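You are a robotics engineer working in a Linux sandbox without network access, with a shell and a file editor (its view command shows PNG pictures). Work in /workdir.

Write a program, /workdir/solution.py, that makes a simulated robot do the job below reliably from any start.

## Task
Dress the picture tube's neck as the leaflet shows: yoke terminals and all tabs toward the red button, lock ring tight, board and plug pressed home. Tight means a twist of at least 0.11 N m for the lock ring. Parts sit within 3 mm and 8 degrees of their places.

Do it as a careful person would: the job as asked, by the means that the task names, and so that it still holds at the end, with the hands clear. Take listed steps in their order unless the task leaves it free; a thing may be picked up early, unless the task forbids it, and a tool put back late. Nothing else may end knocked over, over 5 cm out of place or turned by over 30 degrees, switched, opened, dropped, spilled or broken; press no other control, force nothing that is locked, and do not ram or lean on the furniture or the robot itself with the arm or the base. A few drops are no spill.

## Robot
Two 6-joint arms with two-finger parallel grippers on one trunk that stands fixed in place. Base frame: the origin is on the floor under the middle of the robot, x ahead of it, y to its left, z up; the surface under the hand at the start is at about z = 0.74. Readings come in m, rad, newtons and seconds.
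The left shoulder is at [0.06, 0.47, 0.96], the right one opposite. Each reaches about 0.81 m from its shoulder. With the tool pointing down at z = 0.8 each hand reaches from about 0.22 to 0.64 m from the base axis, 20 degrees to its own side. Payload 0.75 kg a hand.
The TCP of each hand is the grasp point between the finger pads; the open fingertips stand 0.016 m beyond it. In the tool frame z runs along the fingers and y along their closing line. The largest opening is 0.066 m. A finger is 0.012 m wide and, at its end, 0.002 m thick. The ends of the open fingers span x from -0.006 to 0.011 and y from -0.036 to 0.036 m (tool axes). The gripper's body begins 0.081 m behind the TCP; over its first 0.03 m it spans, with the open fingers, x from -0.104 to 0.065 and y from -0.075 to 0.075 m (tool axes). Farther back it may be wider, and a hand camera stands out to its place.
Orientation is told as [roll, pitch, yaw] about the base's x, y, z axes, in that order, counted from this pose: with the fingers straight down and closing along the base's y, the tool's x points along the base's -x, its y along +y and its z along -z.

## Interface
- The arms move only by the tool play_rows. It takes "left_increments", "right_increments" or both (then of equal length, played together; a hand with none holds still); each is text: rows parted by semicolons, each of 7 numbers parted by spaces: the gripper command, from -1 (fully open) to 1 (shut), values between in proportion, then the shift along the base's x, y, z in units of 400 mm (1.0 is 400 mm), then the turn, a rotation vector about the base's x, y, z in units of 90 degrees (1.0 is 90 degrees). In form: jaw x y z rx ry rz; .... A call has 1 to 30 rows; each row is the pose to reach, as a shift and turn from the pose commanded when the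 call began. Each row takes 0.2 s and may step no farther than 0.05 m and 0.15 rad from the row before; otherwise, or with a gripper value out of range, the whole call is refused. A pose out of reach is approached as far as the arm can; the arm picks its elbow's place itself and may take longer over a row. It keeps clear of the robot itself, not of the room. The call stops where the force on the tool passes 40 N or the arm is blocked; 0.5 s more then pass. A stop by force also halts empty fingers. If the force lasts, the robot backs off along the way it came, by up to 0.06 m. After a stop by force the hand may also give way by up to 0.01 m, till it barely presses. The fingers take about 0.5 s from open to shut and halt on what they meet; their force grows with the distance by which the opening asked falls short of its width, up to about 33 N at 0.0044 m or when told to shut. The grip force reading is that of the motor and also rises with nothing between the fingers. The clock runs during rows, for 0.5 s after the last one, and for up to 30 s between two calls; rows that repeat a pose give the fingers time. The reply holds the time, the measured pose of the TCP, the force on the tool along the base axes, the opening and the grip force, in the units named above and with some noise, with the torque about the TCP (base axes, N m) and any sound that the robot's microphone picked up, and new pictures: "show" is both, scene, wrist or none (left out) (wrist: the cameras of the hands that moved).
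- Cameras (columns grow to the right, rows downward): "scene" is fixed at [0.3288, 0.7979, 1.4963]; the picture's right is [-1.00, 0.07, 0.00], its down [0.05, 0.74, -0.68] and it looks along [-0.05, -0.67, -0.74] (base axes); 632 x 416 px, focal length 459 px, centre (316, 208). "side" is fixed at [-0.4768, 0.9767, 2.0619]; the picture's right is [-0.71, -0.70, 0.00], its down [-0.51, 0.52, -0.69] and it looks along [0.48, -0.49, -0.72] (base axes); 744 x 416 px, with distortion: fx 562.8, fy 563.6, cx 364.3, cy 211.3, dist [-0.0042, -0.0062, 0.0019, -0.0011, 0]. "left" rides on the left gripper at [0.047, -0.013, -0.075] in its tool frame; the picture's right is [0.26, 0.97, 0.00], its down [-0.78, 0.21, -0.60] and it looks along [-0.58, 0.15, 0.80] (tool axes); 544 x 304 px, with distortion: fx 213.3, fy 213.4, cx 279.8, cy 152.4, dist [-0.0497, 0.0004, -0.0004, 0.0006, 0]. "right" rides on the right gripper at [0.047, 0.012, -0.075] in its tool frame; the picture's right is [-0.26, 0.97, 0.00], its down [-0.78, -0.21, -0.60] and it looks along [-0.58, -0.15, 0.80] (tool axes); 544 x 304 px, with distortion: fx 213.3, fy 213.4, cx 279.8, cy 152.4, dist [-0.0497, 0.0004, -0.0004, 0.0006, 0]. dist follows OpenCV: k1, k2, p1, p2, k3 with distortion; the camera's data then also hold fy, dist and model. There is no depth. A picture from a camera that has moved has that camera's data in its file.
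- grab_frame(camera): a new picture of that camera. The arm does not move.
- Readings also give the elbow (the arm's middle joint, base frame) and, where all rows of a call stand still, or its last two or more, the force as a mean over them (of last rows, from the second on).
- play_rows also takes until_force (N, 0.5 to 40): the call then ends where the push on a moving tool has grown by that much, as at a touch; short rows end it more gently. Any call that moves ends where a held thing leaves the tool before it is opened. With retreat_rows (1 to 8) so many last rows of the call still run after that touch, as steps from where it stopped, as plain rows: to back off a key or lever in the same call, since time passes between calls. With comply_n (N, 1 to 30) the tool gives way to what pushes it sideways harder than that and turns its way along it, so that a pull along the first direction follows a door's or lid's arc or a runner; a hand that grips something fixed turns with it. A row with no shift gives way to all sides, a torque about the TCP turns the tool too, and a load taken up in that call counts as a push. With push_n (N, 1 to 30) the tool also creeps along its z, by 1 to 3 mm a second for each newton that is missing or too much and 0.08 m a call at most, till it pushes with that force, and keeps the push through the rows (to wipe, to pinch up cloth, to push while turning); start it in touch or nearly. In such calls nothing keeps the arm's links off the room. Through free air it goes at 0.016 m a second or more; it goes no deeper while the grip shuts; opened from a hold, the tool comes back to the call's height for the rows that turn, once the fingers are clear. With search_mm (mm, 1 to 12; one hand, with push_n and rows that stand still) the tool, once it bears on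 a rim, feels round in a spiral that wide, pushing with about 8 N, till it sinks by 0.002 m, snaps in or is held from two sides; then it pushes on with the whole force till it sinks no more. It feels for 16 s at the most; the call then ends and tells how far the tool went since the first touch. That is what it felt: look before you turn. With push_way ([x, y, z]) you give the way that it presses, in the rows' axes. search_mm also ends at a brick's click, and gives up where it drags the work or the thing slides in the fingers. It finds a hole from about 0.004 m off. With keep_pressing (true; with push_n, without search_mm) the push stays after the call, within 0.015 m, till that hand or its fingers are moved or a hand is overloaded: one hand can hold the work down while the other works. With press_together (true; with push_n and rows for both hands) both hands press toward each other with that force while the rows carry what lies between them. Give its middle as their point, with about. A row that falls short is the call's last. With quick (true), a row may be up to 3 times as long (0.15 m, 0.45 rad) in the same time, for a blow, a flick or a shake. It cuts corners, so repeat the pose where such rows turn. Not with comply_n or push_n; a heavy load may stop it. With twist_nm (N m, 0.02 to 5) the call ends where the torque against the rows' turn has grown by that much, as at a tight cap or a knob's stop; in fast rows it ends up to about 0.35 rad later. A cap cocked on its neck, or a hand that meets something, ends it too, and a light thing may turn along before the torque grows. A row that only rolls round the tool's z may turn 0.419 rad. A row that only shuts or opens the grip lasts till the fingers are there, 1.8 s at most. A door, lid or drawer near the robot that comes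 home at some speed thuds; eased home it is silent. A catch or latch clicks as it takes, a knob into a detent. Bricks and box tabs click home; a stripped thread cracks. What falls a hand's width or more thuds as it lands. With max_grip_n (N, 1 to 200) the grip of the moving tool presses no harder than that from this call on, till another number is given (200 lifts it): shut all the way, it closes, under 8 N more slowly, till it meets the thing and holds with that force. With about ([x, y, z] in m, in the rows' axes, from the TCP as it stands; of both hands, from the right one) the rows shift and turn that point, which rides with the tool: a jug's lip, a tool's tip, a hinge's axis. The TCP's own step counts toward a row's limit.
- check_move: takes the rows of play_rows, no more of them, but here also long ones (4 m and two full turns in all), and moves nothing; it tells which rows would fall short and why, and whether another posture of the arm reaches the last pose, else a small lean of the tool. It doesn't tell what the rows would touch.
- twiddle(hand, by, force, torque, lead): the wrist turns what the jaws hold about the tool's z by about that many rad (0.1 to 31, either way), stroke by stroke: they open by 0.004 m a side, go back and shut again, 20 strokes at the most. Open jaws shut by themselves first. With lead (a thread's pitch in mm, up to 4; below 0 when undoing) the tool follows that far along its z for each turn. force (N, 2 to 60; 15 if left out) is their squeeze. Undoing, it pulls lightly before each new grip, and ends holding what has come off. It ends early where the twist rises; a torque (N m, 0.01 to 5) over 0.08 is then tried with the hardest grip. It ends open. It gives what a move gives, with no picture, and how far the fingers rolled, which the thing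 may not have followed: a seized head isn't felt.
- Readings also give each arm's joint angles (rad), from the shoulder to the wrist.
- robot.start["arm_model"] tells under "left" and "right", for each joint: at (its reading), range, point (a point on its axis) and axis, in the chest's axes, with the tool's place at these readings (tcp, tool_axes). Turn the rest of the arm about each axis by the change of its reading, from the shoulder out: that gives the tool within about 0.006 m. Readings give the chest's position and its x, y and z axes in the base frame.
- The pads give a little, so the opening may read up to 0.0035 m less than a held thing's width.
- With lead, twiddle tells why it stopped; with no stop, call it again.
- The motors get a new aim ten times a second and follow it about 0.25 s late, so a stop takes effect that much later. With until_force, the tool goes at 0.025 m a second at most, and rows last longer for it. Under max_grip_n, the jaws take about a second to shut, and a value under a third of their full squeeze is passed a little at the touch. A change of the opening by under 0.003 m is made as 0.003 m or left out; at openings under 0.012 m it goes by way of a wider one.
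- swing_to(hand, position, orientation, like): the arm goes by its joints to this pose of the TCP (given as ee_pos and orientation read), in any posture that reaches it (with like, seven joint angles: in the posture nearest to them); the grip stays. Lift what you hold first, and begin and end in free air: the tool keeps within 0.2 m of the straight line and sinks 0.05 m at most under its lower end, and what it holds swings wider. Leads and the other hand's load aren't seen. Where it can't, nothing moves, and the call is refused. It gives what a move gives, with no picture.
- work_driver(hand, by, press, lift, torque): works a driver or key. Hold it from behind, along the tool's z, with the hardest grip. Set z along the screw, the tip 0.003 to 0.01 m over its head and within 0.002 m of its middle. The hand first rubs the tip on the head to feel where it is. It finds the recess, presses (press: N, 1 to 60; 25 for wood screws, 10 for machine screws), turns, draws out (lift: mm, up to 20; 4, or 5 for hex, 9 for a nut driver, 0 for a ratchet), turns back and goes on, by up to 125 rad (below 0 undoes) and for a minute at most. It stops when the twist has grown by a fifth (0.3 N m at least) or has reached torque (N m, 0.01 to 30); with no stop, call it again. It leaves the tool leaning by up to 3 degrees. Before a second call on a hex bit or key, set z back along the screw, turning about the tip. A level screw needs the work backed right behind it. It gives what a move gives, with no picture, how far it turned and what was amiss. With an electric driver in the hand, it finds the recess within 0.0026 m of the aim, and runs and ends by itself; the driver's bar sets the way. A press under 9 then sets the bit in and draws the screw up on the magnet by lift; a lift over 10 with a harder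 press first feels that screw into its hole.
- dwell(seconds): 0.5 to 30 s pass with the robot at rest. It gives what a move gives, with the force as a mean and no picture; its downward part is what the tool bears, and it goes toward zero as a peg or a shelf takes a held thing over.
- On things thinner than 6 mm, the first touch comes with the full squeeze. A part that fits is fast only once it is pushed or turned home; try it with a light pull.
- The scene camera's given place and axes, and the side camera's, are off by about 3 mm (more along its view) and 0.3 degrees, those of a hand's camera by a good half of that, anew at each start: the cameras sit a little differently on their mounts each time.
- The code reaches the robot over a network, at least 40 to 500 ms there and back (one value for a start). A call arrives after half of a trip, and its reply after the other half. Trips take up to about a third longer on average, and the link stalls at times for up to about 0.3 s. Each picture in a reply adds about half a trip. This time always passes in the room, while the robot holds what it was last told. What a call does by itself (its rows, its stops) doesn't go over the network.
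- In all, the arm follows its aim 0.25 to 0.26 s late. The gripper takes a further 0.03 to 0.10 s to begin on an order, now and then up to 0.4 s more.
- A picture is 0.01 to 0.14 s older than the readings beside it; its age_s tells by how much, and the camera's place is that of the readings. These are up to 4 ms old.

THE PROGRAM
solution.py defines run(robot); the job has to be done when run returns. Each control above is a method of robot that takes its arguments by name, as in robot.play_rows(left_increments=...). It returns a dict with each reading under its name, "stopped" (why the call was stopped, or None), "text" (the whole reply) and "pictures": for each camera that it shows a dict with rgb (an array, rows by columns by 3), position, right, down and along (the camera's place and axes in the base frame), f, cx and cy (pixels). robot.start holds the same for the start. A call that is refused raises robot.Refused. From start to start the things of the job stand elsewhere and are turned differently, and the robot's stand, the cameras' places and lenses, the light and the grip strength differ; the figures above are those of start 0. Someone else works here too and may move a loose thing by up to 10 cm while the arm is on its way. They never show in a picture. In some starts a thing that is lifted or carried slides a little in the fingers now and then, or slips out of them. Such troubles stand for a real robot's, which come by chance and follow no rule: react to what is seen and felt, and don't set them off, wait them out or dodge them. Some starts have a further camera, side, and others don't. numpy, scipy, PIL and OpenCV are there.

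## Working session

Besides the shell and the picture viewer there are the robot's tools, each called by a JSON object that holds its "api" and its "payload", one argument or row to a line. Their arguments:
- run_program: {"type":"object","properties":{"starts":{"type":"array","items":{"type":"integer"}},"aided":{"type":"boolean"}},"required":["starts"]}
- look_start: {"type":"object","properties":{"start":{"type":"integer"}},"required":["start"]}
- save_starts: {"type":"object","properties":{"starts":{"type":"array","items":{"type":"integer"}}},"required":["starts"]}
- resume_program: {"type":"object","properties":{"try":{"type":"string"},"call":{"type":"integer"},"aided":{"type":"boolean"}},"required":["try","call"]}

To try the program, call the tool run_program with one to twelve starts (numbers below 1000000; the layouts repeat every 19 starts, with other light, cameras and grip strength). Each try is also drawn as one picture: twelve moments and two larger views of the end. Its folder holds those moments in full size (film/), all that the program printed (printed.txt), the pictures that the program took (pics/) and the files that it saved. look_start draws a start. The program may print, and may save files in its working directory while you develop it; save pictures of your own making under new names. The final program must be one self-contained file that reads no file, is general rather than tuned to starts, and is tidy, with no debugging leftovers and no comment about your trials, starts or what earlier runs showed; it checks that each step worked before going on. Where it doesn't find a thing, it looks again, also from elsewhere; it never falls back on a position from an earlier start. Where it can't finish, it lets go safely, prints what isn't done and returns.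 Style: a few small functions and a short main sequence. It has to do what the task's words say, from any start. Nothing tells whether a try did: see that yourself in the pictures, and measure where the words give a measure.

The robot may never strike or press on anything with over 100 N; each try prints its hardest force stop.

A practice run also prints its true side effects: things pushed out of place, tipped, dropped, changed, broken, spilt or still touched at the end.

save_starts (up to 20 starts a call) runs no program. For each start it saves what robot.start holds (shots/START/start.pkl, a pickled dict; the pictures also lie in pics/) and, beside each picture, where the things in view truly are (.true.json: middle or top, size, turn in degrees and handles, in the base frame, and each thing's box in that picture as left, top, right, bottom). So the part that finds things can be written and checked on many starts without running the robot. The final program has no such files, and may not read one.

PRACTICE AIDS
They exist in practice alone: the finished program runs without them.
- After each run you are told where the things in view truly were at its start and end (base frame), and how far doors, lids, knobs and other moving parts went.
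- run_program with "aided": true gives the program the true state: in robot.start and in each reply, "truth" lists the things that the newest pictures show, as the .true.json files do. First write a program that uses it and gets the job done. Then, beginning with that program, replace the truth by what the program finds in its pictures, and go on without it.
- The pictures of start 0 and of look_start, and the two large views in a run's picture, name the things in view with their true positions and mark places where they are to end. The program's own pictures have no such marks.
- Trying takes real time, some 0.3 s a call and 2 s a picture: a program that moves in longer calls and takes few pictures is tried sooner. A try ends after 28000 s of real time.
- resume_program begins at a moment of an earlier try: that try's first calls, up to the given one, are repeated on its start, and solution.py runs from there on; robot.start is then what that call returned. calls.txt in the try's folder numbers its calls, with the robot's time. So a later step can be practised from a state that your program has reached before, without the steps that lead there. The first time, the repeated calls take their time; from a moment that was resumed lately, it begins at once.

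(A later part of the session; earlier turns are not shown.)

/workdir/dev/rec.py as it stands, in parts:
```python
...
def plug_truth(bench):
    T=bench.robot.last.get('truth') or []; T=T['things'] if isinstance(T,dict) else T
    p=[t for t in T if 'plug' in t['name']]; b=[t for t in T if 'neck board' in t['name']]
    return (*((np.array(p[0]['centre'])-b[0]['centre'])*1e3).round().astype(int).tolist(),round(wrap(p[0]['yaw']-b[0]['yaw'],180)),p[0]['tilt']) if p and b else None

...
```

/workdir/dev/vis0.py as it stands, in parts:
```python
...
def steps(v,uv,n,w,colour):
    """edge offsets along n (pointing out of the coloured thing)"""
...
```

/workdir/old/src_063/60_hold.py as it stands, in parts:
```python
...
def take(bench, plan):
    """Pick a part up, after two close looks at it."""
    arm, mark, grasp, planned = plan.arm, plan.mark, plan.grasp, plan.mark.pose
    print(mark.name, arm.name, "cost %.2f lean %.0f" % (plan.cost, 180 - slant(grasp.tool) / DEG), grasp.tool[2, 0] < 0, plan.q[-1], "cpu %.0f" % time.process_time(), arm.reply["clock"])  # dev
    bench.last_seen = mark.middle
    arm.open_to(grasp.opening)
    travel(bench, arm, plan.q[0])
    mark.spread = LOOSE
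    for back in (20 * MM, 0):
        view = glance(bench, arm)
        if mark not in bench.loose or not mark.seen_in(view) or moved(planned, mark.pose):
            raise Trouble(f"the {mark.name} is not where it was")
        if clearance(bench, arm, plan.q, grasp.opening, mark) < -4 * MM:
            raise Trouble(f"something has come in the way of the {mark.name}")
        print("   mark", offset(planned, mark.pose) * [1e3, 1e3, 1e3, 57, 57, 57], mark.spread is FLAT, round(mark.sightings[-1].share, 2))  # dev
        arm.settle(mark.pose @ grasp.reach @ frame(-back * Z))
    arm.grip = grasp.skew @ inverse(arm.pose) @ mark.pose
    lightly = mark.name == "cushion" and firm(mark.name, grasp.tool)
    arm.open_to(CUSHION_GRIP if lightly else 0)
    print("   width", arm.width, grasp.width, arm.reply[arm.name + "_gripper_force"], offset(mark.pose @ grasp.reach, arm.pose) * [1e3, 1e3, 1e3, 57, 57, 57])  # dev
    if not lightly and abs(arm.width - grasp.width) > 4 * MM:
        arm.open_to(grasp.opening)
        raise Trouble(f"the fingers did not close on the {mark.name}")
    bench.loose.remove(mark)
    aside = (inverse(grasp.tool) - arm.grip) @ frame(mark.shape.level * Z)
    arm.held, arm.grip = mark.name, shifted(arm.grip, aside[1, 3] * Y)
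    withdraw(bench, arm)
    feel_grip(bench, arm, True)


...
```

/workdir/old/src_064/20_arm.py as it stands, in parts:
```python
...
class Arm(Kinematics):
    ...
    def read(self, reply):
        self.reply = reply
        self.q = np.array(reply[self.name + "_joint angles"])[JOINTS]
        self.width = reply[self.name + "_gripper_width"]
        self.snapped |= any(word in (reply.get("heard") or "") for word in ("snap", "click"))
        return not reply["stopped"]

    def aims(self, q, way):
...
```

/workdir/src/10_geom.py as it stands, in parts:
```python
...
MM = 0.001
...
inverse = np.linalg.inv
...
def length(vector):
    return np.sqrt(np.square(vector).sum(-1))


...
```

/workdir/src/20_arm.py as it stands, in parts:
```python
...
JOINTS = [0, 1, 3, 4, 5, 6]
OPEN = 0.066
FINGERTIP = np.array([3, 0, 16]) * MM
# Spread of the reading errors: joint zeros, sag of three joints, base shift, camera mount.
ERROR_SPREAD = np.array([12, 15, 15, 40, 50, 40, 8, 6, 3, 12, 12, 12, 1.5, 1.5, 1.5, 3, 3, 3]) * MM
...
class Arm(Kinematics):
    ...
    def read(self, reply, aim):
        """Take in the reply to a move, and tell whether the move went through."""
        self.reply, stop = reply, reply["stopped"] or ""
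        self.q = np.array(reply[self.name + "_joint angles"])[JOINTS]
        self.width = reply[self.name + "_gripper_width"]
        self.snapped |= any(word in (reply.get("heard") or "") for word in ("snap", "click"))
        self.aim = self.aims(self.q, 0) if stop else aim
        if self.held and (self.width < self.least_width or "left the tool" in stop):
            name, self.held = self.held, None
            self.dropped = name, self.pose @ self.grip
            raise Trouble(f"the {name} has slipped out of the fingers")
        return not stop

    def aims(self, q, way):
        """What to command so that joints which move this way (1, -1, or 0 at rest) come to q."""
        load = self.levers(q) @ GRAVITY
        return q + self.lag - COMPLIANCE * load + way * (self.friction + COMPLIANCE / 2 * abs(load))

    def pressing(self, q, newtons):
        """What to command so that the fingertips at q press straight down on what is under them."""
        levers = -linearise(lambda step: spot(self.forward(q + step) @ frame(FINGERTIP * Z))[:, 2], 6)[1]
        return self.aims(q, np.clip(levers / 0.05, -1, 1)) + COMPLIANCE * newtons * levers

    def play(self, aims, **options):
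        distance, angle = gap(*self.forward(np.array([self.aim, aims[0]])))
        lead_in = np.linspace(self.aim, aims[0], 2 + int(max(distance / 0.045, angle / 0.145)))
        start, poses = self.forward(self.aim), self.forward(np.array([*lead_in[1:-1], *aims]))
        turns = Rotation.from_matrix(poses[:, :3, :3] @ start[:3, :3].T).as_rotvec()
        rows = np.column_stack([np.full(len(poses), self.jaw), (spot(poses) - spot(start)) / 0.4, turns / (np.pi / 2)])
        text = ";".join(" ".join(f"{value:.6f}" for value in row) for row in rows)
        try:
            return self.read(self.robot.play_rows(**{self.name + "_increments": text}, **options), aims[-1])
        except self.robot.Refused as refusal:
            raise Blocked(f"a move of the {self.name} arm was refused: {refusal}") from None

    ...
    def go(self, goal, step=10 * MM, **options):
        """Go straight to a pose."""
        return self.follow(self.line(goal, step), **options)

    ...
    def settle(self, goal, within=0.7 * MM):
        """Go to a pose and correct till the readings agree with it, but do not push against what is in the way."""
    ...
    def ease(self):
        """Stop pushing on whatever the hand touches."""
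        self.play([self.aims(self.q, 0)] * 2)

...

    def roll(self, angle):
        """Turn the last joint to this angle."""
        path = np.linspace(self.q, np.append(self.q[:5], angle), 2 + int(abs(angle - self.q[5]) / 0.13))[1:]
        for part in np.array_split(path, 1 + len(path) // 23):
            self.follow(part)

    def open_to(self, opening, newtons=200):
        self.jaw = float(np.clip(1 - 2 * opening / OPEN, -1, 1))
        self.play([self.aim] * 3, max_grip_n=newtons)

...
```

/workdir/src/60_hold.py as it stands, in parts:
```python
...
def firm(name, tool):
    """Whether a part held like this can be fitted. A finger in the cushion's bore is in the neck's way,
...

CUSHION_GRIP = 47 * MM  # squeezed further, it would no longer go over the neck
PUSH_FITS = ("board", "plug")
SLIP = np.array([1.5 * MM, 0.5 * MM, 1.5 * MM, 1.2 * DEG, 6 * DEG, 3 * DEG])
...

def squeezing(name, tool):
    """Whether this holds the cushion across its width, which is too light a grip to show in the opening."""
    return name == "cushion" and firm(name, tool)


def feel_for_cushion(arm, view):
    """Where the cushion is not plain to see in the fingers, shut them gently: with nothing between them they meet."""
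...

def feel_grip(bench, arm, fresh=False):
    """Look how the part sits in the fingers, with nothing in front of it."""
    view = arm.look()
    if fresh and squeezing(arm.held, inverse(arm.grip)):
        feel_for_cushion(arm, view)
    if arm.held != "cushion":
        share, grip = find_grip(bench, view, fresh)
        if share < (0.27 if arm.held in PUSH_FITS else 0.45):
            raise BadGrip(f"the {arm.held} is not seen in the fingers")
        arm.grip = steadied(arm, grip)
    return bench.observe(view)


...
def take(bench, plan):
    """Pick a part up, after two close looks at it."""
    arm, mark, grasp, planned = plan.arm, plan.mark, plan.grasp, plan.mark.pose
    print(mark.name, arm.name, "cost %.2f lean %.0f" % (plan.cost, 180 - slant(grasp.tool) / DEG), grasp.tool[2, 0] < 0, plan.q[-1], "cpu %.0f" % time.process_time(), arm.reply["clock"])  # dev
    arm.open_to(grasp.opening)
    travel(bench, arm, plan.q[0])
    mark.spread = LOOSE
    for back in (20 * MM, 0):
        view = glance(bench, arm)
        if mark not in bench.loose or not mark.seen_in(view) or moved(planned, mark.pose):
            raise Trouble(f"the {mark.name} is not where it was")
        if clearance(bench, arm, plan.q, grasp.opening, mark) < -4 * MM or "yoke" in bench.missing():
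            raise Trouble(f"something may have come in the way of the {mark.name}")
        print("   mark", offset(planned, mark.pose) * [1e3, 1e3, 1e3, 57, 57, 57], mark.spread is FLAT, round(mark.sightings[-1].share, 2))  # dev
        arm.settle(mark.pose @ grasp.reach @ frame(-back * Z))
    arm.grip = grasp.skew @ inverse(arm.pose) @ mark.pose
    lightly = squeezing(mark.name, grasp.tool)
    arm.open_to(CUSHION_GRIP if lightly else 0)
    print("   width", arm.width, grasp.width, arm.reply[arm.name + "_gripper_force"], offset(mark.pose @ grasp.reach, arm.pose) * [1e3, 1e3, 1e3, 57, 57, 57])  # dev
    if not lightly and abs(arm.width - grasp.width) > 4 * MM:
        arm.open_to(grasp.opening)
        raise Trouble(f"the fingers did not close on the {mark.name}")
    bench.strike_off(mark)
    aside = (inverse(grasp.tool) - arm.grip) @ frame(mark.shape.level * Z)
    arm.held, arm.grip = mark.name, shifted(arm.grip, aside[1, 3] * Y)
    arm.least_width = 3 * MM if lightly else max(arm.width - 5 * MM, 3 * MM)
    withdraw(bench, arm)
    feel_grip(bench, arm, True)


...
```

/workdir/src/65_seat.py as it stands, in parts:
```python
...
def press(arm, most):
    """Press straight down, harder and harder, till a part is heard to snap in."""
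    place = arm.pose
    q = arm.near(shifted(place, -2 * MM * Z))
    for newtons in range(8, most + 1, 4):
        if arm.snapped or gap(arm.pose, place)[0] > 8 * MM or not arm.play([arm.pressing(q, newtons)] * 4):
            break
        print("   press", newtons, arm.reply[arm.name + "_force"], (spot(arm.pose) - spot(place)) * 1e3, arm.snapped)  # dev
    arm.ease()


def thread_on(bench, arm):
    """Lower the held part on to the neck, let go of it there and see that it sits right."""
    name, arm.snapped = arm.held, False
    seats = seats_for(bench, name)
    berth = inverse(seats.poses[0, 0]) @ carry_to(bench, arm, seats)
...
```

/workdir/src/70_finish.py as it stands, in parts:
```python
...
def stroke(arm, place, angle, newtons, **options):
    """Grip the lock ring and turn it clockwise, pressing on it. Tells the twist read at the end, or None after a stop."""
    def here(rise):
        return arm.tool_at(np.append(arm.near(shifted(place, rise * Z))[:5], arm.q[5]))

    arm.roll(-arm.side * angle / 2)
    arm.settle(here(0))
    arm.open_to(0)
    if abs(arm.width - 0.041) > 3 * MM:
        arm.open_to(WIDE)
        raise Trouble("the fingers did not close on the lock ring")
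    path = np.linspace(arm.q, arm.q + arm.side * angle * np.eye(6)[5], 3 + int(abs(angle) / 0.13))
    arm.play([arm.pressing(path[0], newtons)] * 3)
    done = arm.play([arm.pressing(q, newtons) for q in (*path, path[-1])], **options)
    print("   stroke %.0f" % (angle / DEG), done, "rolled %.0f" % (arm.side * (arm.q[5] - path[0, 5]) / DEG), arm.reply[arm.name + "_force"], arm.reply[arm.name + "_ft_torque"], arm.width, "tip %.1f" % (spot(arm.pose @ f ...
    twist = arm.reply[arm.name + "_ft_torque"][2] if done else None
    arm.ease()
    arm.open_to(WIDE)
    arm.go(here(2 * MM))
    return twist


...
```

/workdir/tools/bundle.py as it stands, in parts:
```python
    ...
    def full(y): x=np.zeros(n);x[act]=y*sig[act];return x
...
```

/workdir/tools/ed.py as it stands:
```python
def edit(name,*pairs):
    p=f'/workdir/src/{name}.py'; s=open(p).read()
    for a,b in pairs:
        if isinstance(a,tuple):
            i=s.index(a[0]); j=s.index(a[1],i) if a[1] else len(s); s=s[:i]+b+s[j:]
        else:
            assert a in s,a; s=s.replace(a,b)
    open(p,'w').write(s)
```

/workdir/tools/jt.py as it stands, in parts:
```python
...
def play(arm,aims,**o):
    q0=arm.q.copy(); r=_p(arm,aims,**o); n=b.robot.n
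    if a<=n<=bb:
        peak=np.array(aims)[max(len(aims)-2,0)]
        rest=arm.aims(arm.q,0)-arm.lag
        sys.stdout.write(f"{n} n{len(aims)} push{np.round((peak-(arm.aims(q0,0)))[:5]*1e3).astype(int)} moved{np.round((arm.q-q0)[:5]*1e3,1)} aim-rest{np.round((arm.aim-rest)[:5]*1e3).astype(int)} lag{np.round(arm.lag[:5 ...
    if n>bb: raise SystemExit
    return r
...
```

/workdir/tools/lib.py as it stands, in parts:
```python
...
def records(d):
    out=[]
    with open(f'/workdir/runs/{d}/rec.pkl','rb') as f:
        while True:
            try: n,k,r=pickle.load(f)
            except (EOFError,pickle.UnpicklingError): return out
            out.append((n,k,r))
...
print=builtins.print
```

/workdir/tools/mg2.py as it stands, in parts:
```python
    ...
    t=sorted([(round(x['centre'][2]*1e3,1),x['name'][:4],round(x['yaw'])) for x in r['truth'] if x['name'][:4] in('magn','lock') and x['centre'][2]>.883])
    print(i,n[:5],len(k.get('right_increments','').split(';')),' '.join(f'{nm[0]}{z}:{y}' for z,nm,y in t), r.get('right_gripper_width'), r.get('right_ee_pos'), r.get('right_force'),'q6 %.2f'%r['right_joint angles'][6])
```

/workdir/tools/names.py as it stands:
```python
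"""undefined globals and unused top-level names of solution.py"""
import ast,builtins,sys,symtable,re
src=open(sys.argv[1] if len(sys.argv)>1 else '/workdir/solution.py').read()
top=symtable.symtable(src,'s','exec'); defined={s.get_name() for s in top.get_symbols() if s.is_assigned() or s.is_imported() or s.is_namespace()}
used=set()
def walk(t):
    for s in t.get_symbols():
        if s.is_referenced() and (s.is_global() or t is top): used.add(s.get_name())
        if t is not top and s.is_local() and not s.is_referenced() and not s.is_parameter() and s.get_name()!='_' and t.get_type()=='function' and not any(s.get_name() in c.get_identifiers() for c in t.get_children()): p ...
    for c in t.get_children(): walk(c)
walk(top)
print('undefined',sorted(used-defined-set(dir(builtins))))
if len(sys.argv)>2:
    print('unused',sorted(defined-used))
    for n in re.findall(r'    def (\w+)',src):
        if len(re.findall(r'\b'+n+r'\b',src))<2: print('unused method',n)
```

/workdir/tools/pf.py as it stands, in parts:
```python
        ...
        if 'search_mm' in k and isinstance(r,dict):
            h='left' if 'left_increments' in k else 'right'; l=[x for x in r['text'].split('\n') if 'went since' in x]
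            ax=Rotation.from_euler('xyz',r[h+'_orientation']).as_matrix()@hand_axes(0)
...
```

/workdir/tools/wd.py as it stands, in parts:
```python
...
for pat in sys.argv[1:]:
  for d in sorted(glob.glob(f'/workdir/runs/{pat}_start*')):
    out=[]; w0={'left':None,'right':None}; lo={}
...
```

```bash
cd /workdir/tools; grep -n "REST\b\|cushion" ../src/15_shapes.py; cat > cu.py <<'EOF'
from lib import *
# every light cushion grip: truth after closing and after the following moves
for pat in sys.argv[1:]:
  for d in sorted(glob.glob(f'/workdir/runs/{pat}_start*')):
    R=records(d.split('/')[-1])
    def cu(r):
        t=[x for x in r.get('truth') or [] if 'cush' in x['name']]
        return (np.array(t[0]['centre'])*1e3,t[0]['tilt']) if t else (np.full(3,np.nan),-1)
    for i,(n,k,r) in enumerate(R[:330]):
        if isinstance(r,str) or n!='play_rows' or k.get('max_grip_n')!=200: continue
        arm='left' if 'left_increments' in k else 'right'; jaw=float(k[arm+'_increments'].split()[0])
        p=R[i-1][2]
        if abs(jaw-(1-2*47/66))<.01 and not isinstance(p,str) and p[arm+'_gripper_width']>.06:
            c0,_=cu(p); c1,t1=cu(r); r2=R[i+1][2]; c2,t2=cu(r2); mv=(np.array(r2[arm+'_ee_pos'])-r[arm+'_ee_pos'])*1e3
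            print(d[-7:].replace('tart',''),i,'tcp-c',np.round(np.array(r[arm+'_ee_pos'])*1e3-c0),'w %.1f f %.1f'%(r[arm+'_gripper_width']*1e3,r[arm+'_gripper_force']),'dc',np.round(c1-c0),t1,'| move',np.round(mv),'dc',np.round(c2-c0),t2,'w %.1f f %.1f'%(r2[arm+'_gripper_width']*1e3,r2[arm+'_gripper_force']),'FAIL' if not c2[2]-c0[2]>.6*mv[2] else '')
EOF
python cu.py 065 064
```

```text
151:    "cushion": Shape(Pipe("black", 28, 19.3, (0, 6), 3), period=ROUND),
177:REST = Shape(Block("any", *plus_minus(29, 6.5), (-8, 0)))
227 85 tcp-c [1. 2. 8.] w 46.4 f 1.7 dc [0. 0. 0.] 0 | move [12. -0. 41.] dc [11. -1. 41.] 0 w 46.4 f 1.8 
253 79 tcp-c [-1.  3.  5.] w 47.5 f 1.5 dc [ 0. -1.  0.] 0 | move [16. 10. 38.] dc [10.  5.  0.] 0 w 47.1 f 0.1 FAIL
253 107 tcp-c [-4.  4.  6.] w 47.5 f 1.0 dc [-1.  0.  0.] 0 | move [13. 15. 38.] dc [ 4.  7. -2.] 13 w 46.7 f 0.1 FAIL
253 175 tcp-c [0. 4. 5.] w 45.2 f 0.4 dc [0. 1. 0.] 0 | move [20.  5. 37.] dc [1. 1. 0.] 0 w 47.1 f 0.1 FAIL
253 208 tcp-c [-0.  4.  6.] w 47.1 f 0.7 dc [0. 1. 0.] 0 | move [18.  9. 37.] dc [18.  9. 37.] 0 w 47.1 f 0.7 
254 85 tcp-c [ 8. -3. 12.] w 38.2 f 3.5 dc [0. 0. 0.] 0 | move [18.  5. 38.] dc [4. 3. 0.] 0 w 46.4 f 0.0 FAIL
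254 114 tcp-c [ 8. -1. 12.] w 47.2 f 1.0 dc [0. 0. 0.] 0 | move [16.  9. 37.] dc [17.  9. 37.] 0 w 47.2 f 0.8 
255 84 tcp-c [-3.  1.  9.] w 48.0 f 2.1 dc [0. 0. 0.] 0 | move [ 5. -2. 45.] dc [ 0. -1.  0.] 0 w 47.3 f 0.0 FAIL
255 112 tcp-c [-2. -1.  9.] w 47.3 f 1.4 dc [0. 0. 0.] 0 | move [ 5.  3. 45.] dc [ 4.  3. 45.] 0 w 47.3 f 0.9 
256 83 tcp-c [4. 6. 9.] w 47.3 f 1.5 dc [0. 0. 0.] 0 | move [-6. -0. 44.] dc [-6.  1. 44.] 0 w 47.3 f 1.6 
257 75 tcp-c [0. 3. 7.] w 47.5 f 0.7 dc [ 0. -1.  0.] 0 | move [ 4. -1. 46.] dc [ 4. -2. 46.] 0 w 47.5 f 1.4 
258 77 tcp-c [ 3. -7. 12.] w 47.5 f 1.6 dc [ 0. -1.  0.] 0 | move [18. -5. 38.] dc [18. -6. 38.] 0 w 47.5 f 1.2 
258 185 tcp-c [ 6. -3. 12.] w 46.6 f 1.6 dc [-1.  0.  0.] 0 | move [18.  6. 38.] dc [18.  5. 38.] 0 w 46.6 f 1.5 
259 82 tcp-c [12. -0. 19.] w 47.8 f 2.4 dc [0. 0. 0.] 0 | move [12. 14. 39.] dc [4. 3. 0.] 0 w 47.1 f 0.1 FAIL
259 124 tcp-c [ 5. -1. 20.] w 47.3 f 1.0 dc [-1.  1.  0.] 0 | move [20. -2. 40.] dc [19. -2. 40.] 0 w 47.3 f 0.9 
259 231 tcp-c [12.  1. 20.] w 47.3 f 2.3 dc [-1.  1.  0.] 1 | move [12. 14. 39.] dc [12. 14. 39.] 1 w 47.1 f 0.9 
260 83 tcp-c [0. 2. 4.] w 47.5 f 1.5 dc [0. 1. 0.] 0 | move [16. 10. 36.] dc [15. 11. 35.] 0 w 47.3 f 1.3 
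261 92 tcp-c [  1. -12.  14.] w 47.4 f 1.6 dc [0. 0. 0.] 0 | move [-14.  -9.  40.] dc [-14. -10.  39.] 0 w 47.4 f 0.6 
262 79 tcp-c [ 8. -1. 12.] w 47.5 f 1.0 dc [0. 0. 0.] 0 | move [18.  5. 39.] dc [18.  5. 38.] 0 w 47.5 f 1.4 
263 79 tcp-c [2. 5. 6.] w 47.3 f 0.7 dc [ 0. -1.  0.] 0 | move [16. 10. 36.] dc [16.  9. 36.] 0 w 47.3 f 1.7 
223 93 tcp-c [  2. -11.  13.] w 46.0 f 1.8 dc [0. 0. 0.] 0 | move [-14. -12.  39.] dc [-14. -13.  38.] 0 w 46.0 f 1.8 
227 85 tcp-c [2. 2. 7.] w 46.2 f 2.1 dc [-1.  1.  0.] 0 | move [13. -4. 42.] dc [11. -2. 42.] 0 w 46.2 f 2.0 
237 81 tcp-c [4. 5. 9.] w 47.4 f 1.4 dc [ 0. -1.  0.] 0 | move [-6.  0. 44.] dc [-5.  0. 44.] 0 w 47.4 f 1.2 
239 80 tcp-c [ 4. -6. 11.] w 47.4 f 1.6 dc [0. 1. 0.] 0 | move [18. -5. 38.] dc [18. -5. 38.] 0 w 47.4 f 1.0 
239 178 tcp-c [ 3. -5. 13.] w 47.4 f 1.2 dc [ 0. -1.  0.] 1 | move [14.  3. 39.] dc [14.  2. 40.] 1 w 47.4 f 1.4 
240 82 tcp-c [14.  0. 20.] w 47.4 f 1.9 dc [ 0. -1.  0.] 2 | move [12. 13. 39.] dc [13. 12. 39.] 2 w 47.4 f 1.9 
242 93 tcp-c [  3. -12.  12.] w 47.1 f 1.4 dc [1. 0. 0.] 0 | move [-12. -12.  40.] dc [-12. -13.  39.] 0 w 47.1 f 1.8 
243 85 tcp-c [10. -0. 14.] w 47.3 f 1.0 dc [ 0. -2.  0.] 2 | move [14.  9. 38.] dc [15.  8. 38.] 2 w 47.3 f 0.8 
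244 76 tcp-c [2. 4. 6.] w 47.3 f 1.1 dc [0. 0. 0.] 0 | move [19.  5. 37.] dc [18.  5. 38.] 0 w 47.3 f 1.5 
246 84 tcp-c [2. 1. 8.] w 47.2 f 1.4 dc [0. 0. 0.] 0 | move [12.  0. 43.] dc [11. -1. 44.] 0 w 47.2 f 1.7 
248 78 tcp-c [ 7. 12. 16.] w 47.6 f 1.4 dc [0. 0. 0.] 0 | move [-15. -12.  37.] dc [-14. -12.  38.] 0 w 47.6 f 1.1 
249 78 tcp-c [ 4. -5.  8.] w 47.4 f 1.2 dc [0. 0. 0.] 0 | move [17.  1. 38.] dc [18.  1. 38.] 0 w 47.4 f 1.0 
253 79 tcp-c [-2.  4.  6.] w 47.1 f 0.8 dc [0. 1. 0.] 0 | move [16.  9. 38.] dc [15.  9. 39.] 0 w 47.1 f 1.0 
```

```bash
cd /workdir; cat > /tmp/e3.py <<'EOF'
exec(open('/workdir/tools/ed.py').read())
edit('20_arm',
(('''    def roll(self, angle):''','''    def open_to('''),
'''    def roll(self, angle):
        """Turn the last joint to this angle, and leave the others as they are told."""
        goal = np.append(self.aim[:5], angle + self.lag[5])
        path = np.linspace(self.aim, goal, 2 + int(abs(goal[5] - self.aim[5]) / 0.13))[1:]
        for part in np.array_split(path, 1 + len(path) // 26):
            self.play([*part, part[-1]])

'''))
edit('70_finish',
('''    arm.go(here(2 * MM))
''','''    arm.settle(here(6 * MM), 2.5 * MM)
'''))
edit('65_seat',
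('''    """Press straight down, harder and harder, till a part is heard to snap in."""''','''    """Press straight down, harder and harder, till a part is heard to snap in, and then once more."""'''),
('''arm.snapped)  # dev
    arm.ease()


def thread_on''','''arm.snapped)  # dev
    if arm.snapped:
        arm.play([arm.pressing(q, max(newtons, 16))] * 4)
        print("   home", arm.reply[arm.name + "_force"], plug_truth(arm))  # dev
    arm.ease()


def thread_on'''))
EOF
python /tmp/e3.py
cat > solution.py <<'EOF'
import numpy as np
def run(robot):
    def cu(r):
        T=r.get('truth') or []; T=T['things'] if isinstance(T,dict) else T
        t=[x for x in T if 'cush' in x['name']]
        return np.array(t[0]['centre'])*1e3 if t else np.full(3,np.nan)
    def rows(w,zs,**k):
        return robot.play_rows(left_increments=';'.join(f'{1-2*w/66:.4f} 0 0 {z/400:.5f} 0 0 0' for z in zs),**k)
    for rep in range(5):
        for name,w,wait in (('A',47,0),('B',47,2),('C',44,0),('D',41,0)):
            r0=rows(w,[0,0,0],max_grip_n=200)
            if wait: r0=rows(w,[0]*10)
            r1=rows(w,[5,10,15,20,20])
            r2=rows(w,[-5,-10,-15,-20,-20])
            r3=rows(66,[0,0,0])
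            print(name,r0['left_gripper_width'],r0['left_gripper_force'],r1['left_gripper_width'],r1['left_gripper_force'],np.round(cu(r1)-cu(r0)),round((r1['left_ee_pos'][2]-r0['left_ee_pos'][2])*1e3),cu(r3),r1['stopped'] or '')
EOF
ls runs/065_start253 | head -20; sed -n 76,80p runs/065_start253/calls.txt | cut -c1-150
```

```text
bias.txt
calls.txt
cp_222.pkl
cp_281.pkl
cp_314.pkl
cp_357.pkl
cp_391.pkl
cp_466.pkl
cp_501.pkl
cp_539.pkl
cp_571.pkl
cp_604.pkl
cp_62.pkl
cp_866.pkl
cp_923.pkl
film
film.png
log.txt
pics
printed.txt
76 193.2 s play_rows
77 195.1 s play_rows
78 196.7 s play_rows
79 198.3 s play_rows
80 201.4 s play_rows
```

{"api": "resume_program", "payload": {
  "try": "065_start253",
  "call": 78,
  "aided": true
}}

```text
start 253: the program ran to its end; ended at 355 s after 85 calls; force stops 0; side effects: none; picture: runs/066_start253/film.png
truly, at the start (base frame, m): rubber cushion middle [0.285, 0.16, 0.759], turned -90.0 degrees; deflection yoke middle [0.446, 0.374, 0.789], turned 120.0 degrees; magnet ring middle [0.365, -0.31, 0.758], turned -90.0 degrees; magnet ring middle [0.29, 0.24, 0.758], turned 90.0 degrees; spacer ring middle [0.37, 0.315, 0.757], turned -90.0 degrees; magnet ring middle [0.28, -0.235, 0.758], turned -90.0 degrees; magnet ring middle [0.28, 0.315, 0.758], turned -90.0 degrees; spacer ring middle [0.285, -0.16, 0.757], turned -90.0 degrees; magnet ring middle [0.29, -0.31, 0.758], turned 90.0 degrees; magnet ring middle [0.365, -0.235, 0.758], turned -90.0 degrees; lock ring middle [0.253, -0.019, 0.754], turned -53.0 degrees; neck board middle [0.458, -0.21, 0.76], turned 41.0 degrees; spark gap plug middle [0.423, -0.344, 0.754], turned -179.0 degrees; picture tube middle [0.375, 0.0, 0.841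], turned -90.0 degrees; tube job board middle [0.44, 0.0, 0.752], turned -90.0 degrees; tube leaflet middle [0.601, 0.0, 0.881], turned -90.0 degrees
truly, at the end (base frame, m): rubber cushion middle [0.263, 0.146, 0.756], turned -83.0 degrees; deflection yoke middle [0.446, 0.374, 0.789], turned 120.0 degrees; magnet ring middle [0.365, -0.31, 0.758], turned -90.0 degrees; magnet ring middle [0.29, 0.24, 0.758], turned 90.0 degrees; spacer ring middle [0.37, 0.315, 0.757], turned -90.0 degrees; magnet ring middle [0.28, -0.235, 0.758], turned -90.0 degrees; magnet ring middle [0.28, 0.315, 0.758], turned -90.0 degrees; spacer ring middle [0.285, -0.16, 0.757], turned -90.0 degrees; magnet ring middle [0.29, -0.31, 0.758], turned 90.0 degrees; magnet ring middle [0.365, -0.235, 0.758], turned -90.0 degrees; lock ring middle [0.253, -0.019, 0.754], turned -53.0 degrees; neck board middle [0.458, -0.21, 0.76], turned 41.0 degrees; spark gap plug middle [0.423, -0.344, 0.754], turned -179.0 degrees; picture tube middle [0.375, 0.0, 0.841], turned -90.0 degrees; tube job board middle [0.44, 0.0, 0.752], turned -90.0 degrees; tube leaflet middle [0.601, 0.0, 0.881], turned -90.0 degrees
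A 0.0475 1.2 0.0475 0.0 [0. 0. 0.] 17 [285. 159. 759.] 
B 0.0471 1.3 0.0471 1.6 [-2.  1. 11.] 12 [282. 157. 759.] 
C 0.0437 2.2 0.0437 1.3 [ 0. -1. 13.] 12 [283. 156. 759.] 
D 0.0414 3.0 0.0414 2.2 [-1.  1. 13.] 12 [282. 157. 759.] 
A 0.0467 2.4 0.0464 0.9 [-2.  1. 11.] 13 [280. 157. 759.] 
B 0.0471 1.4 0.0471 0.7 [-1.  1. 13.] 13 [280. 155. 759.] 
C 0.0433 3.0 0.0433 1.8 [-2.  1. 14.] 14 [279. 155. 759.] 
D 0.0395 3.0 0.0395 3.1 [-2.  1. 13.] 13 [279. 155. 759.] 
A 0.0467 1.7 0.0467 0.6 [ 0.  0. 15.] 15 [279. 156. 759.] 
B 0.0471 1.4 0.0471 1.0 [-2.  1. 12.] 12 [279. 155. 759.] 
C 0.0441 1.5 0.0441 1.2 [-2.  1. 13.] 12 [278. 156. 759.] 
D 0.041 3.5 0.0407 2.9 [ 0.  1. 13.] 13 [279. 155. 759.] 
A 0.0471 1.4 0.0471 2.1 [-2.  1. 12.] 12 [278. 155. 759.] 
B 0.0471 0.9 0.0475 1.4 [-1.  1. 11.] 13 [274. 151. 758.] 
C 0.0441 0.1 0.0441 0.1 [-2.  0. -3.] 13 [267. 147. 757.] 
D 0.041 0.7 0.041 0.1 [-3.  1.  0.] 13 [263. 147. 756.] 
A 0.0471 0.1 0.0471 0.1 [0. 0. 0.] 13 [263. 147. 756.] 
B 0.0471 0.1 0.0471 0.1 [0. 0. 0.] 12 [263. 147. 756.] 
C 0.0441 0.0 0.0441 0.0 [0. 0. 0.] 13 [263. 147. 756.] 
D 0.041 0.1 0.041 0.1 [0. 0. 0.] 14 [263. 146. 756.]
```

```bash
cd /workdir; sed -n 140,160p src/15_shapes.py | cut -c1-200
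cat > solution.py <<'EOF'
import numpy as np
def run(robot):
    def cu(r):
        T=r.get('truth') or []; T=T['things'] if isinstance(T,dict) else T
        t=[x for x in T if 'cush' in x['name']]
        return np.array(t[0]['centre'])*1e3 if t else np.full(3,np.nan)
    def rows(w,zs,**k):
        return robot.play_rows(left_increments=';'.join(f'{1-2*w/66:.4f} 0 0 {z/400:.5f} 0 0 0' for z in zs),**k)
    def say(t,r): print(t,r['left_gripper_width'],r['left_gripper_force'],cu(r)[2],r['stopped'] or '',end=' | ')
    for name,w,then in (('C',44,[47]),('C',44,[47]),('D',41,[44,47]),('E',47,[0,47]),('C',44,[47,50]),('E',47,[0,47]),('D',41,[47])):
        say(name,rows(w,[0,0,0],max_grip_n=200))
        say('up',rows(w,[5,10,15,20,20]))
        for w in then: say(w,rows(w,[0,0,0],max_grip_n=200 if w else 5))
        if name=='D' and len(then)==2: robot.grab_frame(camera='left')
        rows(w,[-5,-10,-15,-20,-20])
        r=rows(66,[0,0,0],max_grip_n=200); print(cu(r))
EOF
```

```text
    return Shape(*(Block("any", (-35, 36), (side * (opening / 2 / MM + 3), side * (opening / 2 / MM + 45)), (-81, -56), spacing=99)
                   for side in (-1, 1)))


def fingers(opening, margin=0):
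    """The fingers in the tool frame."""
    return finger_pair(round(opening / MM), margin)


ROUND = 0.0
SHAPES = {
    "cushion": Shape(Pipe("black", 28, 19.3, (0, 6), 3), period=ROUND),
    "yoke": Shape(Pipe("cream", 15.1, 13, (38, 86), 4), Pipe("cream", 13.5, 11.6, (38, 86), 0),
                  Pipe("shade", 12, 0, (38, 72)), Pipe("cream", 23.1, 0, (33.5, 37.8), 1),
                  Block("cream", (22.2, 32.9), (-10.7, 10.7), (11.3, 29.8), 0.5), Pipe("copper", 29.1, 0, (0, 10), 1),
                  Pipe("copper", 25.5, 0, (0, 21)), Pipe("any", 21.5, 0, (21, 34)), level=45),
    "red ring": magnet("red"), "blue ring": magnet("blue"), "yellow ring": magnet("yellow"),
    "spacer": Shape(Pipe("grey", 21.2, 15.5, (0, 3), 1.4), period=ROUND),
    "lock ring": Shape(Pipe("white", 21, 15.2, (10.5, 12), 1.4), Pipe("any", 21, 15.2, (0, 10.5)), period=ROUND),
    "board": Shape(Block("green", *plus_minus(23, 23), (13, 14.8), 0.5),
                   Block("dark", *plus_minus(6, 10), (14.8, 24.7), 1.5),
```

{"api": "resume_program", "payload": {
  "try": "065_start253",
  "call": 78,
  "aided": true
}}

```text
start 253: the program ran to its end; ended at 270 s after 40 calls; force stops 0; side effects: pt cushion is still touched; picture: runs/067_start253/film.png
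truly, at the start (base frame, m): rubber cushion middle [0.285, 0.16, 0.759], turned -90.0 degrees; deflection yoke middle [0.446, 0.374, 0.789], turned 120.0 degrees; magnet ring middle [0.365, -0.31, 0.758], turned -90.0 degrees; magnet ring middle [0.29, 0.24, 0.758], turned 90.0 degrees; spacer ring middle [0.37, 0.315, 0.757], turned -90.0 degrees; magnet ring middle [0.28, -0.235, 0.758], turned -90.0 degrees; magnet ring middle [0.28, 0.315, 0.758], turned -90.0 degrees; spacer ring middle [0.285, -0.16, 0.757], turned -90.0 degrees; magnet ring middle [0.29, -0.31, 0.758], turned 90.0 degrees; magnet ring middle [0.365, -0.235, 0.758], turned -90.0 degrees; lock ring middle [0.253, -0.019, 0.754], turned -53.0 degrees; neck board middle [0.458, -0.21, 0.76], turned 41.0 degrees; spark gap plug middle [0.423, -0.344, 0.754], turned -179.0 degrees; picture tube middle [0.375, 0.0, 0.841], turned -90.0 degrees; tube job board middle [0.44, 0.0, 0.752], turned -90.0 degrees; tube leaflet middle [0.601, 0.0, 0.881], turned -90.0 degrees
truly, at the end (base frame, m): rubber cushion middle [0.292, 0.13, 0.759], turned -115.0 degrees; deflection yoke middle [0.446, 0.374, 0.789], turned 120.0 degrees; magnet ring middle [0.365, -0.31, 0.758], turned -90.0 degrees; magnet ring middle [0.29, 0.24, 0.758], turned 90.0 degrees; spacer ring middle [0.37, 0.315, 0.757], turned -90.0 degrees; magnet ring middle [0.28, -0.235, 0.758], turned -90.0 degrees; magnet ring middle [0.28, 0.315, 0.758], turned -90.0 degrees; spacer ring middle [0.285, -0.16, 0.757], turned -90.0 degrees; magnet ring middle [0.29, -0.31, 0.758], turned 90.0 degrees; magnet ring middle [0.365, -0.235, 0.758], turned -90.0 degrees; lock ring middle [0.253, -0.019, 0.754], turned -53.0 degrees; neck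 board middle [0.458, -0.21, 0.76], turned 41.0 degrees; spark gap plug middle [0.423, -0.344, 0.754], turned -179.0 degrees; picture tube middle [0.375, 0.0, 0.841], turned -90.0 degrees; tube job board middle [0.44, 0.0, 0.752], turned -90.0 degrees; tube leaflet middle [0.601, 0.0, 0.881], turned -90.0 degrees
C 0.0445 0.1 759.0  | up 0.0448 1.3 759.0 stopped in row 1 (left hand): the held thing left the tool; the commanded pose is now the measured one | 47 0.0441 2.1 759.0  | [286. 156. 759.]
C 0.0456 6.3 759.0  | up 0.0441 2.3 759.0  | 47 0.0467 1.9 759.0  | [286. 156. 759.]
D 0.0422 7.6 759.0  | up 0.0407 3.1 760.0 stopped in row 5 (left hand): the held thing left the tool; the commanded pose is now the measured one | 44 0.0445 1.6 759.0  | 47 0.0448 1.7 759.0  | [287. 156. 759.]
E 0.0471 1.2 759.0 stopped in row 3 (left hand): the held thing left the tool; the commanded pose is now the measured one | up 0.0471 1.1 774.0  | 0 0.0369 4.3 770.0  | 47 0.0471 0.1 759.0  | [287. 154. 759.]
C 0.0437 1.7 759.0  | up 0.0437 1.6 773.0  | 47 0.0467 0.0 759.0  | 50 0.0498 0.1 758.0  | [286. 149. 758.]
E 0.0471 1.1 759.0  | up 0.0471 0.8 771.0  | 0 0.0 16.4 756.0  | 47 0.0467 0.0 756.0  | [292. 131. 762.]
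D 0.0414 0.9 757.0  | up 0.0414 0.0 756.0  | 47 0.0475 0.0 756.0  | [292. 130. 759.]
```

```bash
cd /workdir/tools; cat > cu2.py <<'EOF'
from lib import *
# gripper force while the cushion is lightly held, by truth
held=[];empty=[]
for pat in sys.argv[1:]:
  for d in sorted(glob.glob(f'/workdir/runs/{pat}_start*')):
    R=records(d.split('/')[-1]); on=False
    for i,(n,k,r) in enumerate(R[:330]):
        if isinstance(r,str): continue
        if n=='play_rows' and 'max_grip_n' in k:
            arm='left' if 'left_increments' in k else 'right'; jaw=float(k[arm+'_increments'].split()[0])
            on=abs(jaw-(1-2*47/66))<.01 and not isinstance(R[i-1][2],str) and R[i-1][2][arm+'_gripper_width']>.06; continue
        t=[x for x in r.get('truth') or [] if 'cush' in x['name']]
        if on and t and arm+'_gripper_force' in r:
            (held if length(np.array(t[0]['centre'])-r[arm+'_ee_pos'])<.03 else empty).append(r[arm+'_gripper_force'])
print(len(held),np.sort(held)[:40],np.median(held)); print(len(empty),np.sort(empty)[-20:])
EOF
python cu2.py 065 064 063 062; cd ..; cat > solution.py <<'EOF'
import numpy as np
def run(robot):
    def cu(r):
        T=r.get('truth') or []; T=T['things'] if isinstance(T,dict) else T
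        t=[x for x in T if 'cush' in x['name']]
        return np.array(t[0]['centre'])*1e3 if t else np.full(3,np.nan)
    def rows(ws,zs,**k):
        return robot.play_rows(left_increments=';'.join(f'{1-2*w/66:.4f} 0 0 {z/400:.5f} 0 0 0' for w,z in zip(ws,zs)),**k)
    def say(t,r): print(t,r['left_gripper_width'],r['left_gripper_force'],cu(r)[2],r['stopped'] or '',end=' | ')
    for rep in range(4):
        say('ramp',rows([59,59,55,55,51,51,47,47,47,47,47,47],[0]*12,max_grip_n=200))
        say('up',rows([47]*5,[5,10,15,20,20]))
        rows([47]*5,[-5,-10,-15,-20,-20])
        r=rows([66]*3,[0,0,0],max_grip_n=200); print(cu(r))
EOF
```

```text
292 [0.1 0.1 0.5 0.5 0.5 0.6 0.6 0.6 0.6 0.6 0.6 0.6 0.7 0.7 0.7 0.7 0.7 0.7 0.7 0.7 0.7 0.8 0.8 0.8 0.8 0.8 0.8 0.8 0.8 0.9 0.9 0.9 0.9 0.9 0.9 0.9 0.9 0.9 0.9 0.9] 1.4
20 [0.  0.  0.  0.  0.  0.  0.  0.  0.1 0.1 0.1 0.1 0.1 0.1 0.1 0.1 0.1 0.1 0.1 0.1]
```

{"api": "resume_program", "payload": {
  "try": "065_start253",
  "call": 78,
  "aided": true
}}

```text
start 253: the program ran to its end; ended at 232 s after 16 calls; force stops 0; side effects: none; picture: runs/068_start253/film.png
truly, at the start (base frame, m): rubber cushion middle [0.285, 0.16, 0.759], turned -90.0 degrees; deflection yoke middle [0.446, 0.374, 0.789], turned 120.0 degrees; magnet ring middle [0.365, -0.31, 0.758], turned -90.0 degrees; magnet ring middle [0.29, 0.24, 0.758], turned 90.0 degrees; spacer ring middle [0.37, 0.315, 0.757], turned -90.0 degrees; magnet ring middle [0.28, -0.235, 0.758], turned -90.0 degrees; magnet ring middle [0.28, 0.315, 0.758], turned -90.0 degrees; spacer ring middle [0.285, -0.16, 0.757], turned -90.0 degrees; magnet ring middle [0.29, -0.31, 0.758], turned 90.0 degrees; magnet ring middle [0.365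, -0.235, 0.758], turned -90.0 degrees; lock ring middle [0.253, -0.019, 0.754], turned -53.0 degrees; neck board middle [0.458, -0.21, 0.76], turned 41.0 degrees; spark gap plug middle [0.423, -0.344, 0.754], turned -179.0 degrees; picture tube middle [0.375, 0.0, 0.841], turned -90.0 degrees; tube job board middle [0.44, 0.0, 0.752], turned -90.0 degrees; tube leaflet middle [0.601, 0.0, 0.881], turned -90.0 degrees
truly, at the end (base frame, m): rubber cushion middle [0.286, 0.16, 0.759], turned -90.0 degrees; deflection yoke middle [0.446, 0.374, 0.789], turned 120.0 degrees; magnet ring middle [0.365, -0.31, 0.758], turned -90.0 degrees; magnet ring middle [0.29, 0.24, 0.758], turned 90.0 degrees; spacer ring middle [0.37, 0.315, 0.757], turned -90.0 degrees; magnet ring middle [0.28, -0.235, 0.758], turned -90.0 degrees; magnet ring middle [0.28, 0.315, 0.758], turned -90.0 degrees; spacer ring middle [0.285, -0.16, 0.757], turned -90.0 degrees; magnet ring middle [0.29, -0.31, 0.758], turned 90.0 degrees; magnet ring middle [0.365, -0.235, 0.758], turned -90.0 degrees; lock ring middle [0.253, -0.019, 0.754], turned -53.0 degrees; neck board middle [0.458, -0.21, 0.76], turned 41.0 degrees; spark gap plug middle [0.423, -0.344, 0.754], turned -179.0 degrees; picture tube middle [0.375, 0.0, 0.841], turned -90.0 degrees; tube job board middle [0.44, 0.0, 0.752], turned -90.0 degrees; tube leaflet middle [0.601, 0.0, 0.881], turned -90.0 degrees
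ramp 0.0471 1.6 759.0  | up 0.0471 1.6 773.0  | [287. 159. 759.]
ramp 0.0471 0.9 759.0  | up 0.0471 0.9 771.0  | [288. 159. 759.]
ramp 0.0471 1.1 759.0  | up 0.0471 1.3 772.0  | [287. 159. 759.]
ramp 0.0471 1.8 759.0  | up 0.0467 1.2 773.0  | [286. 160. 759.]
```

```bash
cd /workdir; cat > /tmp/e4.py <<'EOF'
exec(open('/workdir/tools/ed.py').read())
edit('20_arm',
('''        self.reply, stop = reply, reply["stopped"] or ""
''','''        self.reply = reply
'''),
('''        self.aim = self.aims(self.q, 0) if stop else aim
        if self.held and (self.width < self.least_width or "left the tool" in stop):
''','''        self.aim = self.aims(self.q, 0) if reply["stopped"] else aim
        if self.held and (self.width < self.least_width or reply[self.name + "_gripper_force"] < LEAST_SQUEEZE):
'''),
('''        return not stop
''','''        return not reply["stopped"]
'''),
('''OPEN = 0.066
''','''OPEN = 0.066
LEAST_SQUEEZE = 0.3  # N; fingers that read less than this hold nothing
'''),
('''    def open_to(self, opening, newtons=200):''','''    def open_to(self, opening):'''),
('''self.play([self.aim] * 3, max_grip_n=newtons)''','''self.play([self.aim] * 3)'''))
edit('60_hold',
(('''def squeezing(name, tool):''','''def feel_grip('''),''),
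('''    if fresh and squeezing(arm.held, inverse(arm.grip)):
        feel_for_cushion(arm, view)
''',''),
('''CUSHION_GRIP = 47 * MM  # squeezed further, it would no longer go over the neck
''','''# The fingers close on the soft cushion in steps. Squeezed further, it would no longer go over the neck.
CUSHION_GRIP = np.array([59, 55, 51, 47, 47]) * MM
'''),
('''    lightly = squeezing(mark.name, grasp.tool)
    arm.open_to(CUSHION_GRIP if lightly else 0)
''','''    lightly = mark.name == "cushion" and firm(mark.name, grasp.tool)
    for opening in CUSHION_GRIP if lightly else [0]:
        arm.open_to(opening)
'''),
('''    arm.least_width = 3 * MM if lightly else max(arm.width - 5 * MM, 3 * MM)
''','''    arm.least_width = max(arm.width - 5 * MM, 3 * MM)
'''))
EOF
python /tmp/e4.py; grep -n "squeezing\|feel_for\|max_grip" src/*; cd tools; python names.py | tail -30; cat final.sh
```

```text
unused local run rep
undefined []
#!/bin/bash
# the final program: src without the dev lines
cd /workdir; cat src/*.py | grep -v '  # dev$' > ${1:-solution.py}; python3 -m py_compile ${1:-solution.py} && wc -l ${1:-solution.py}
```

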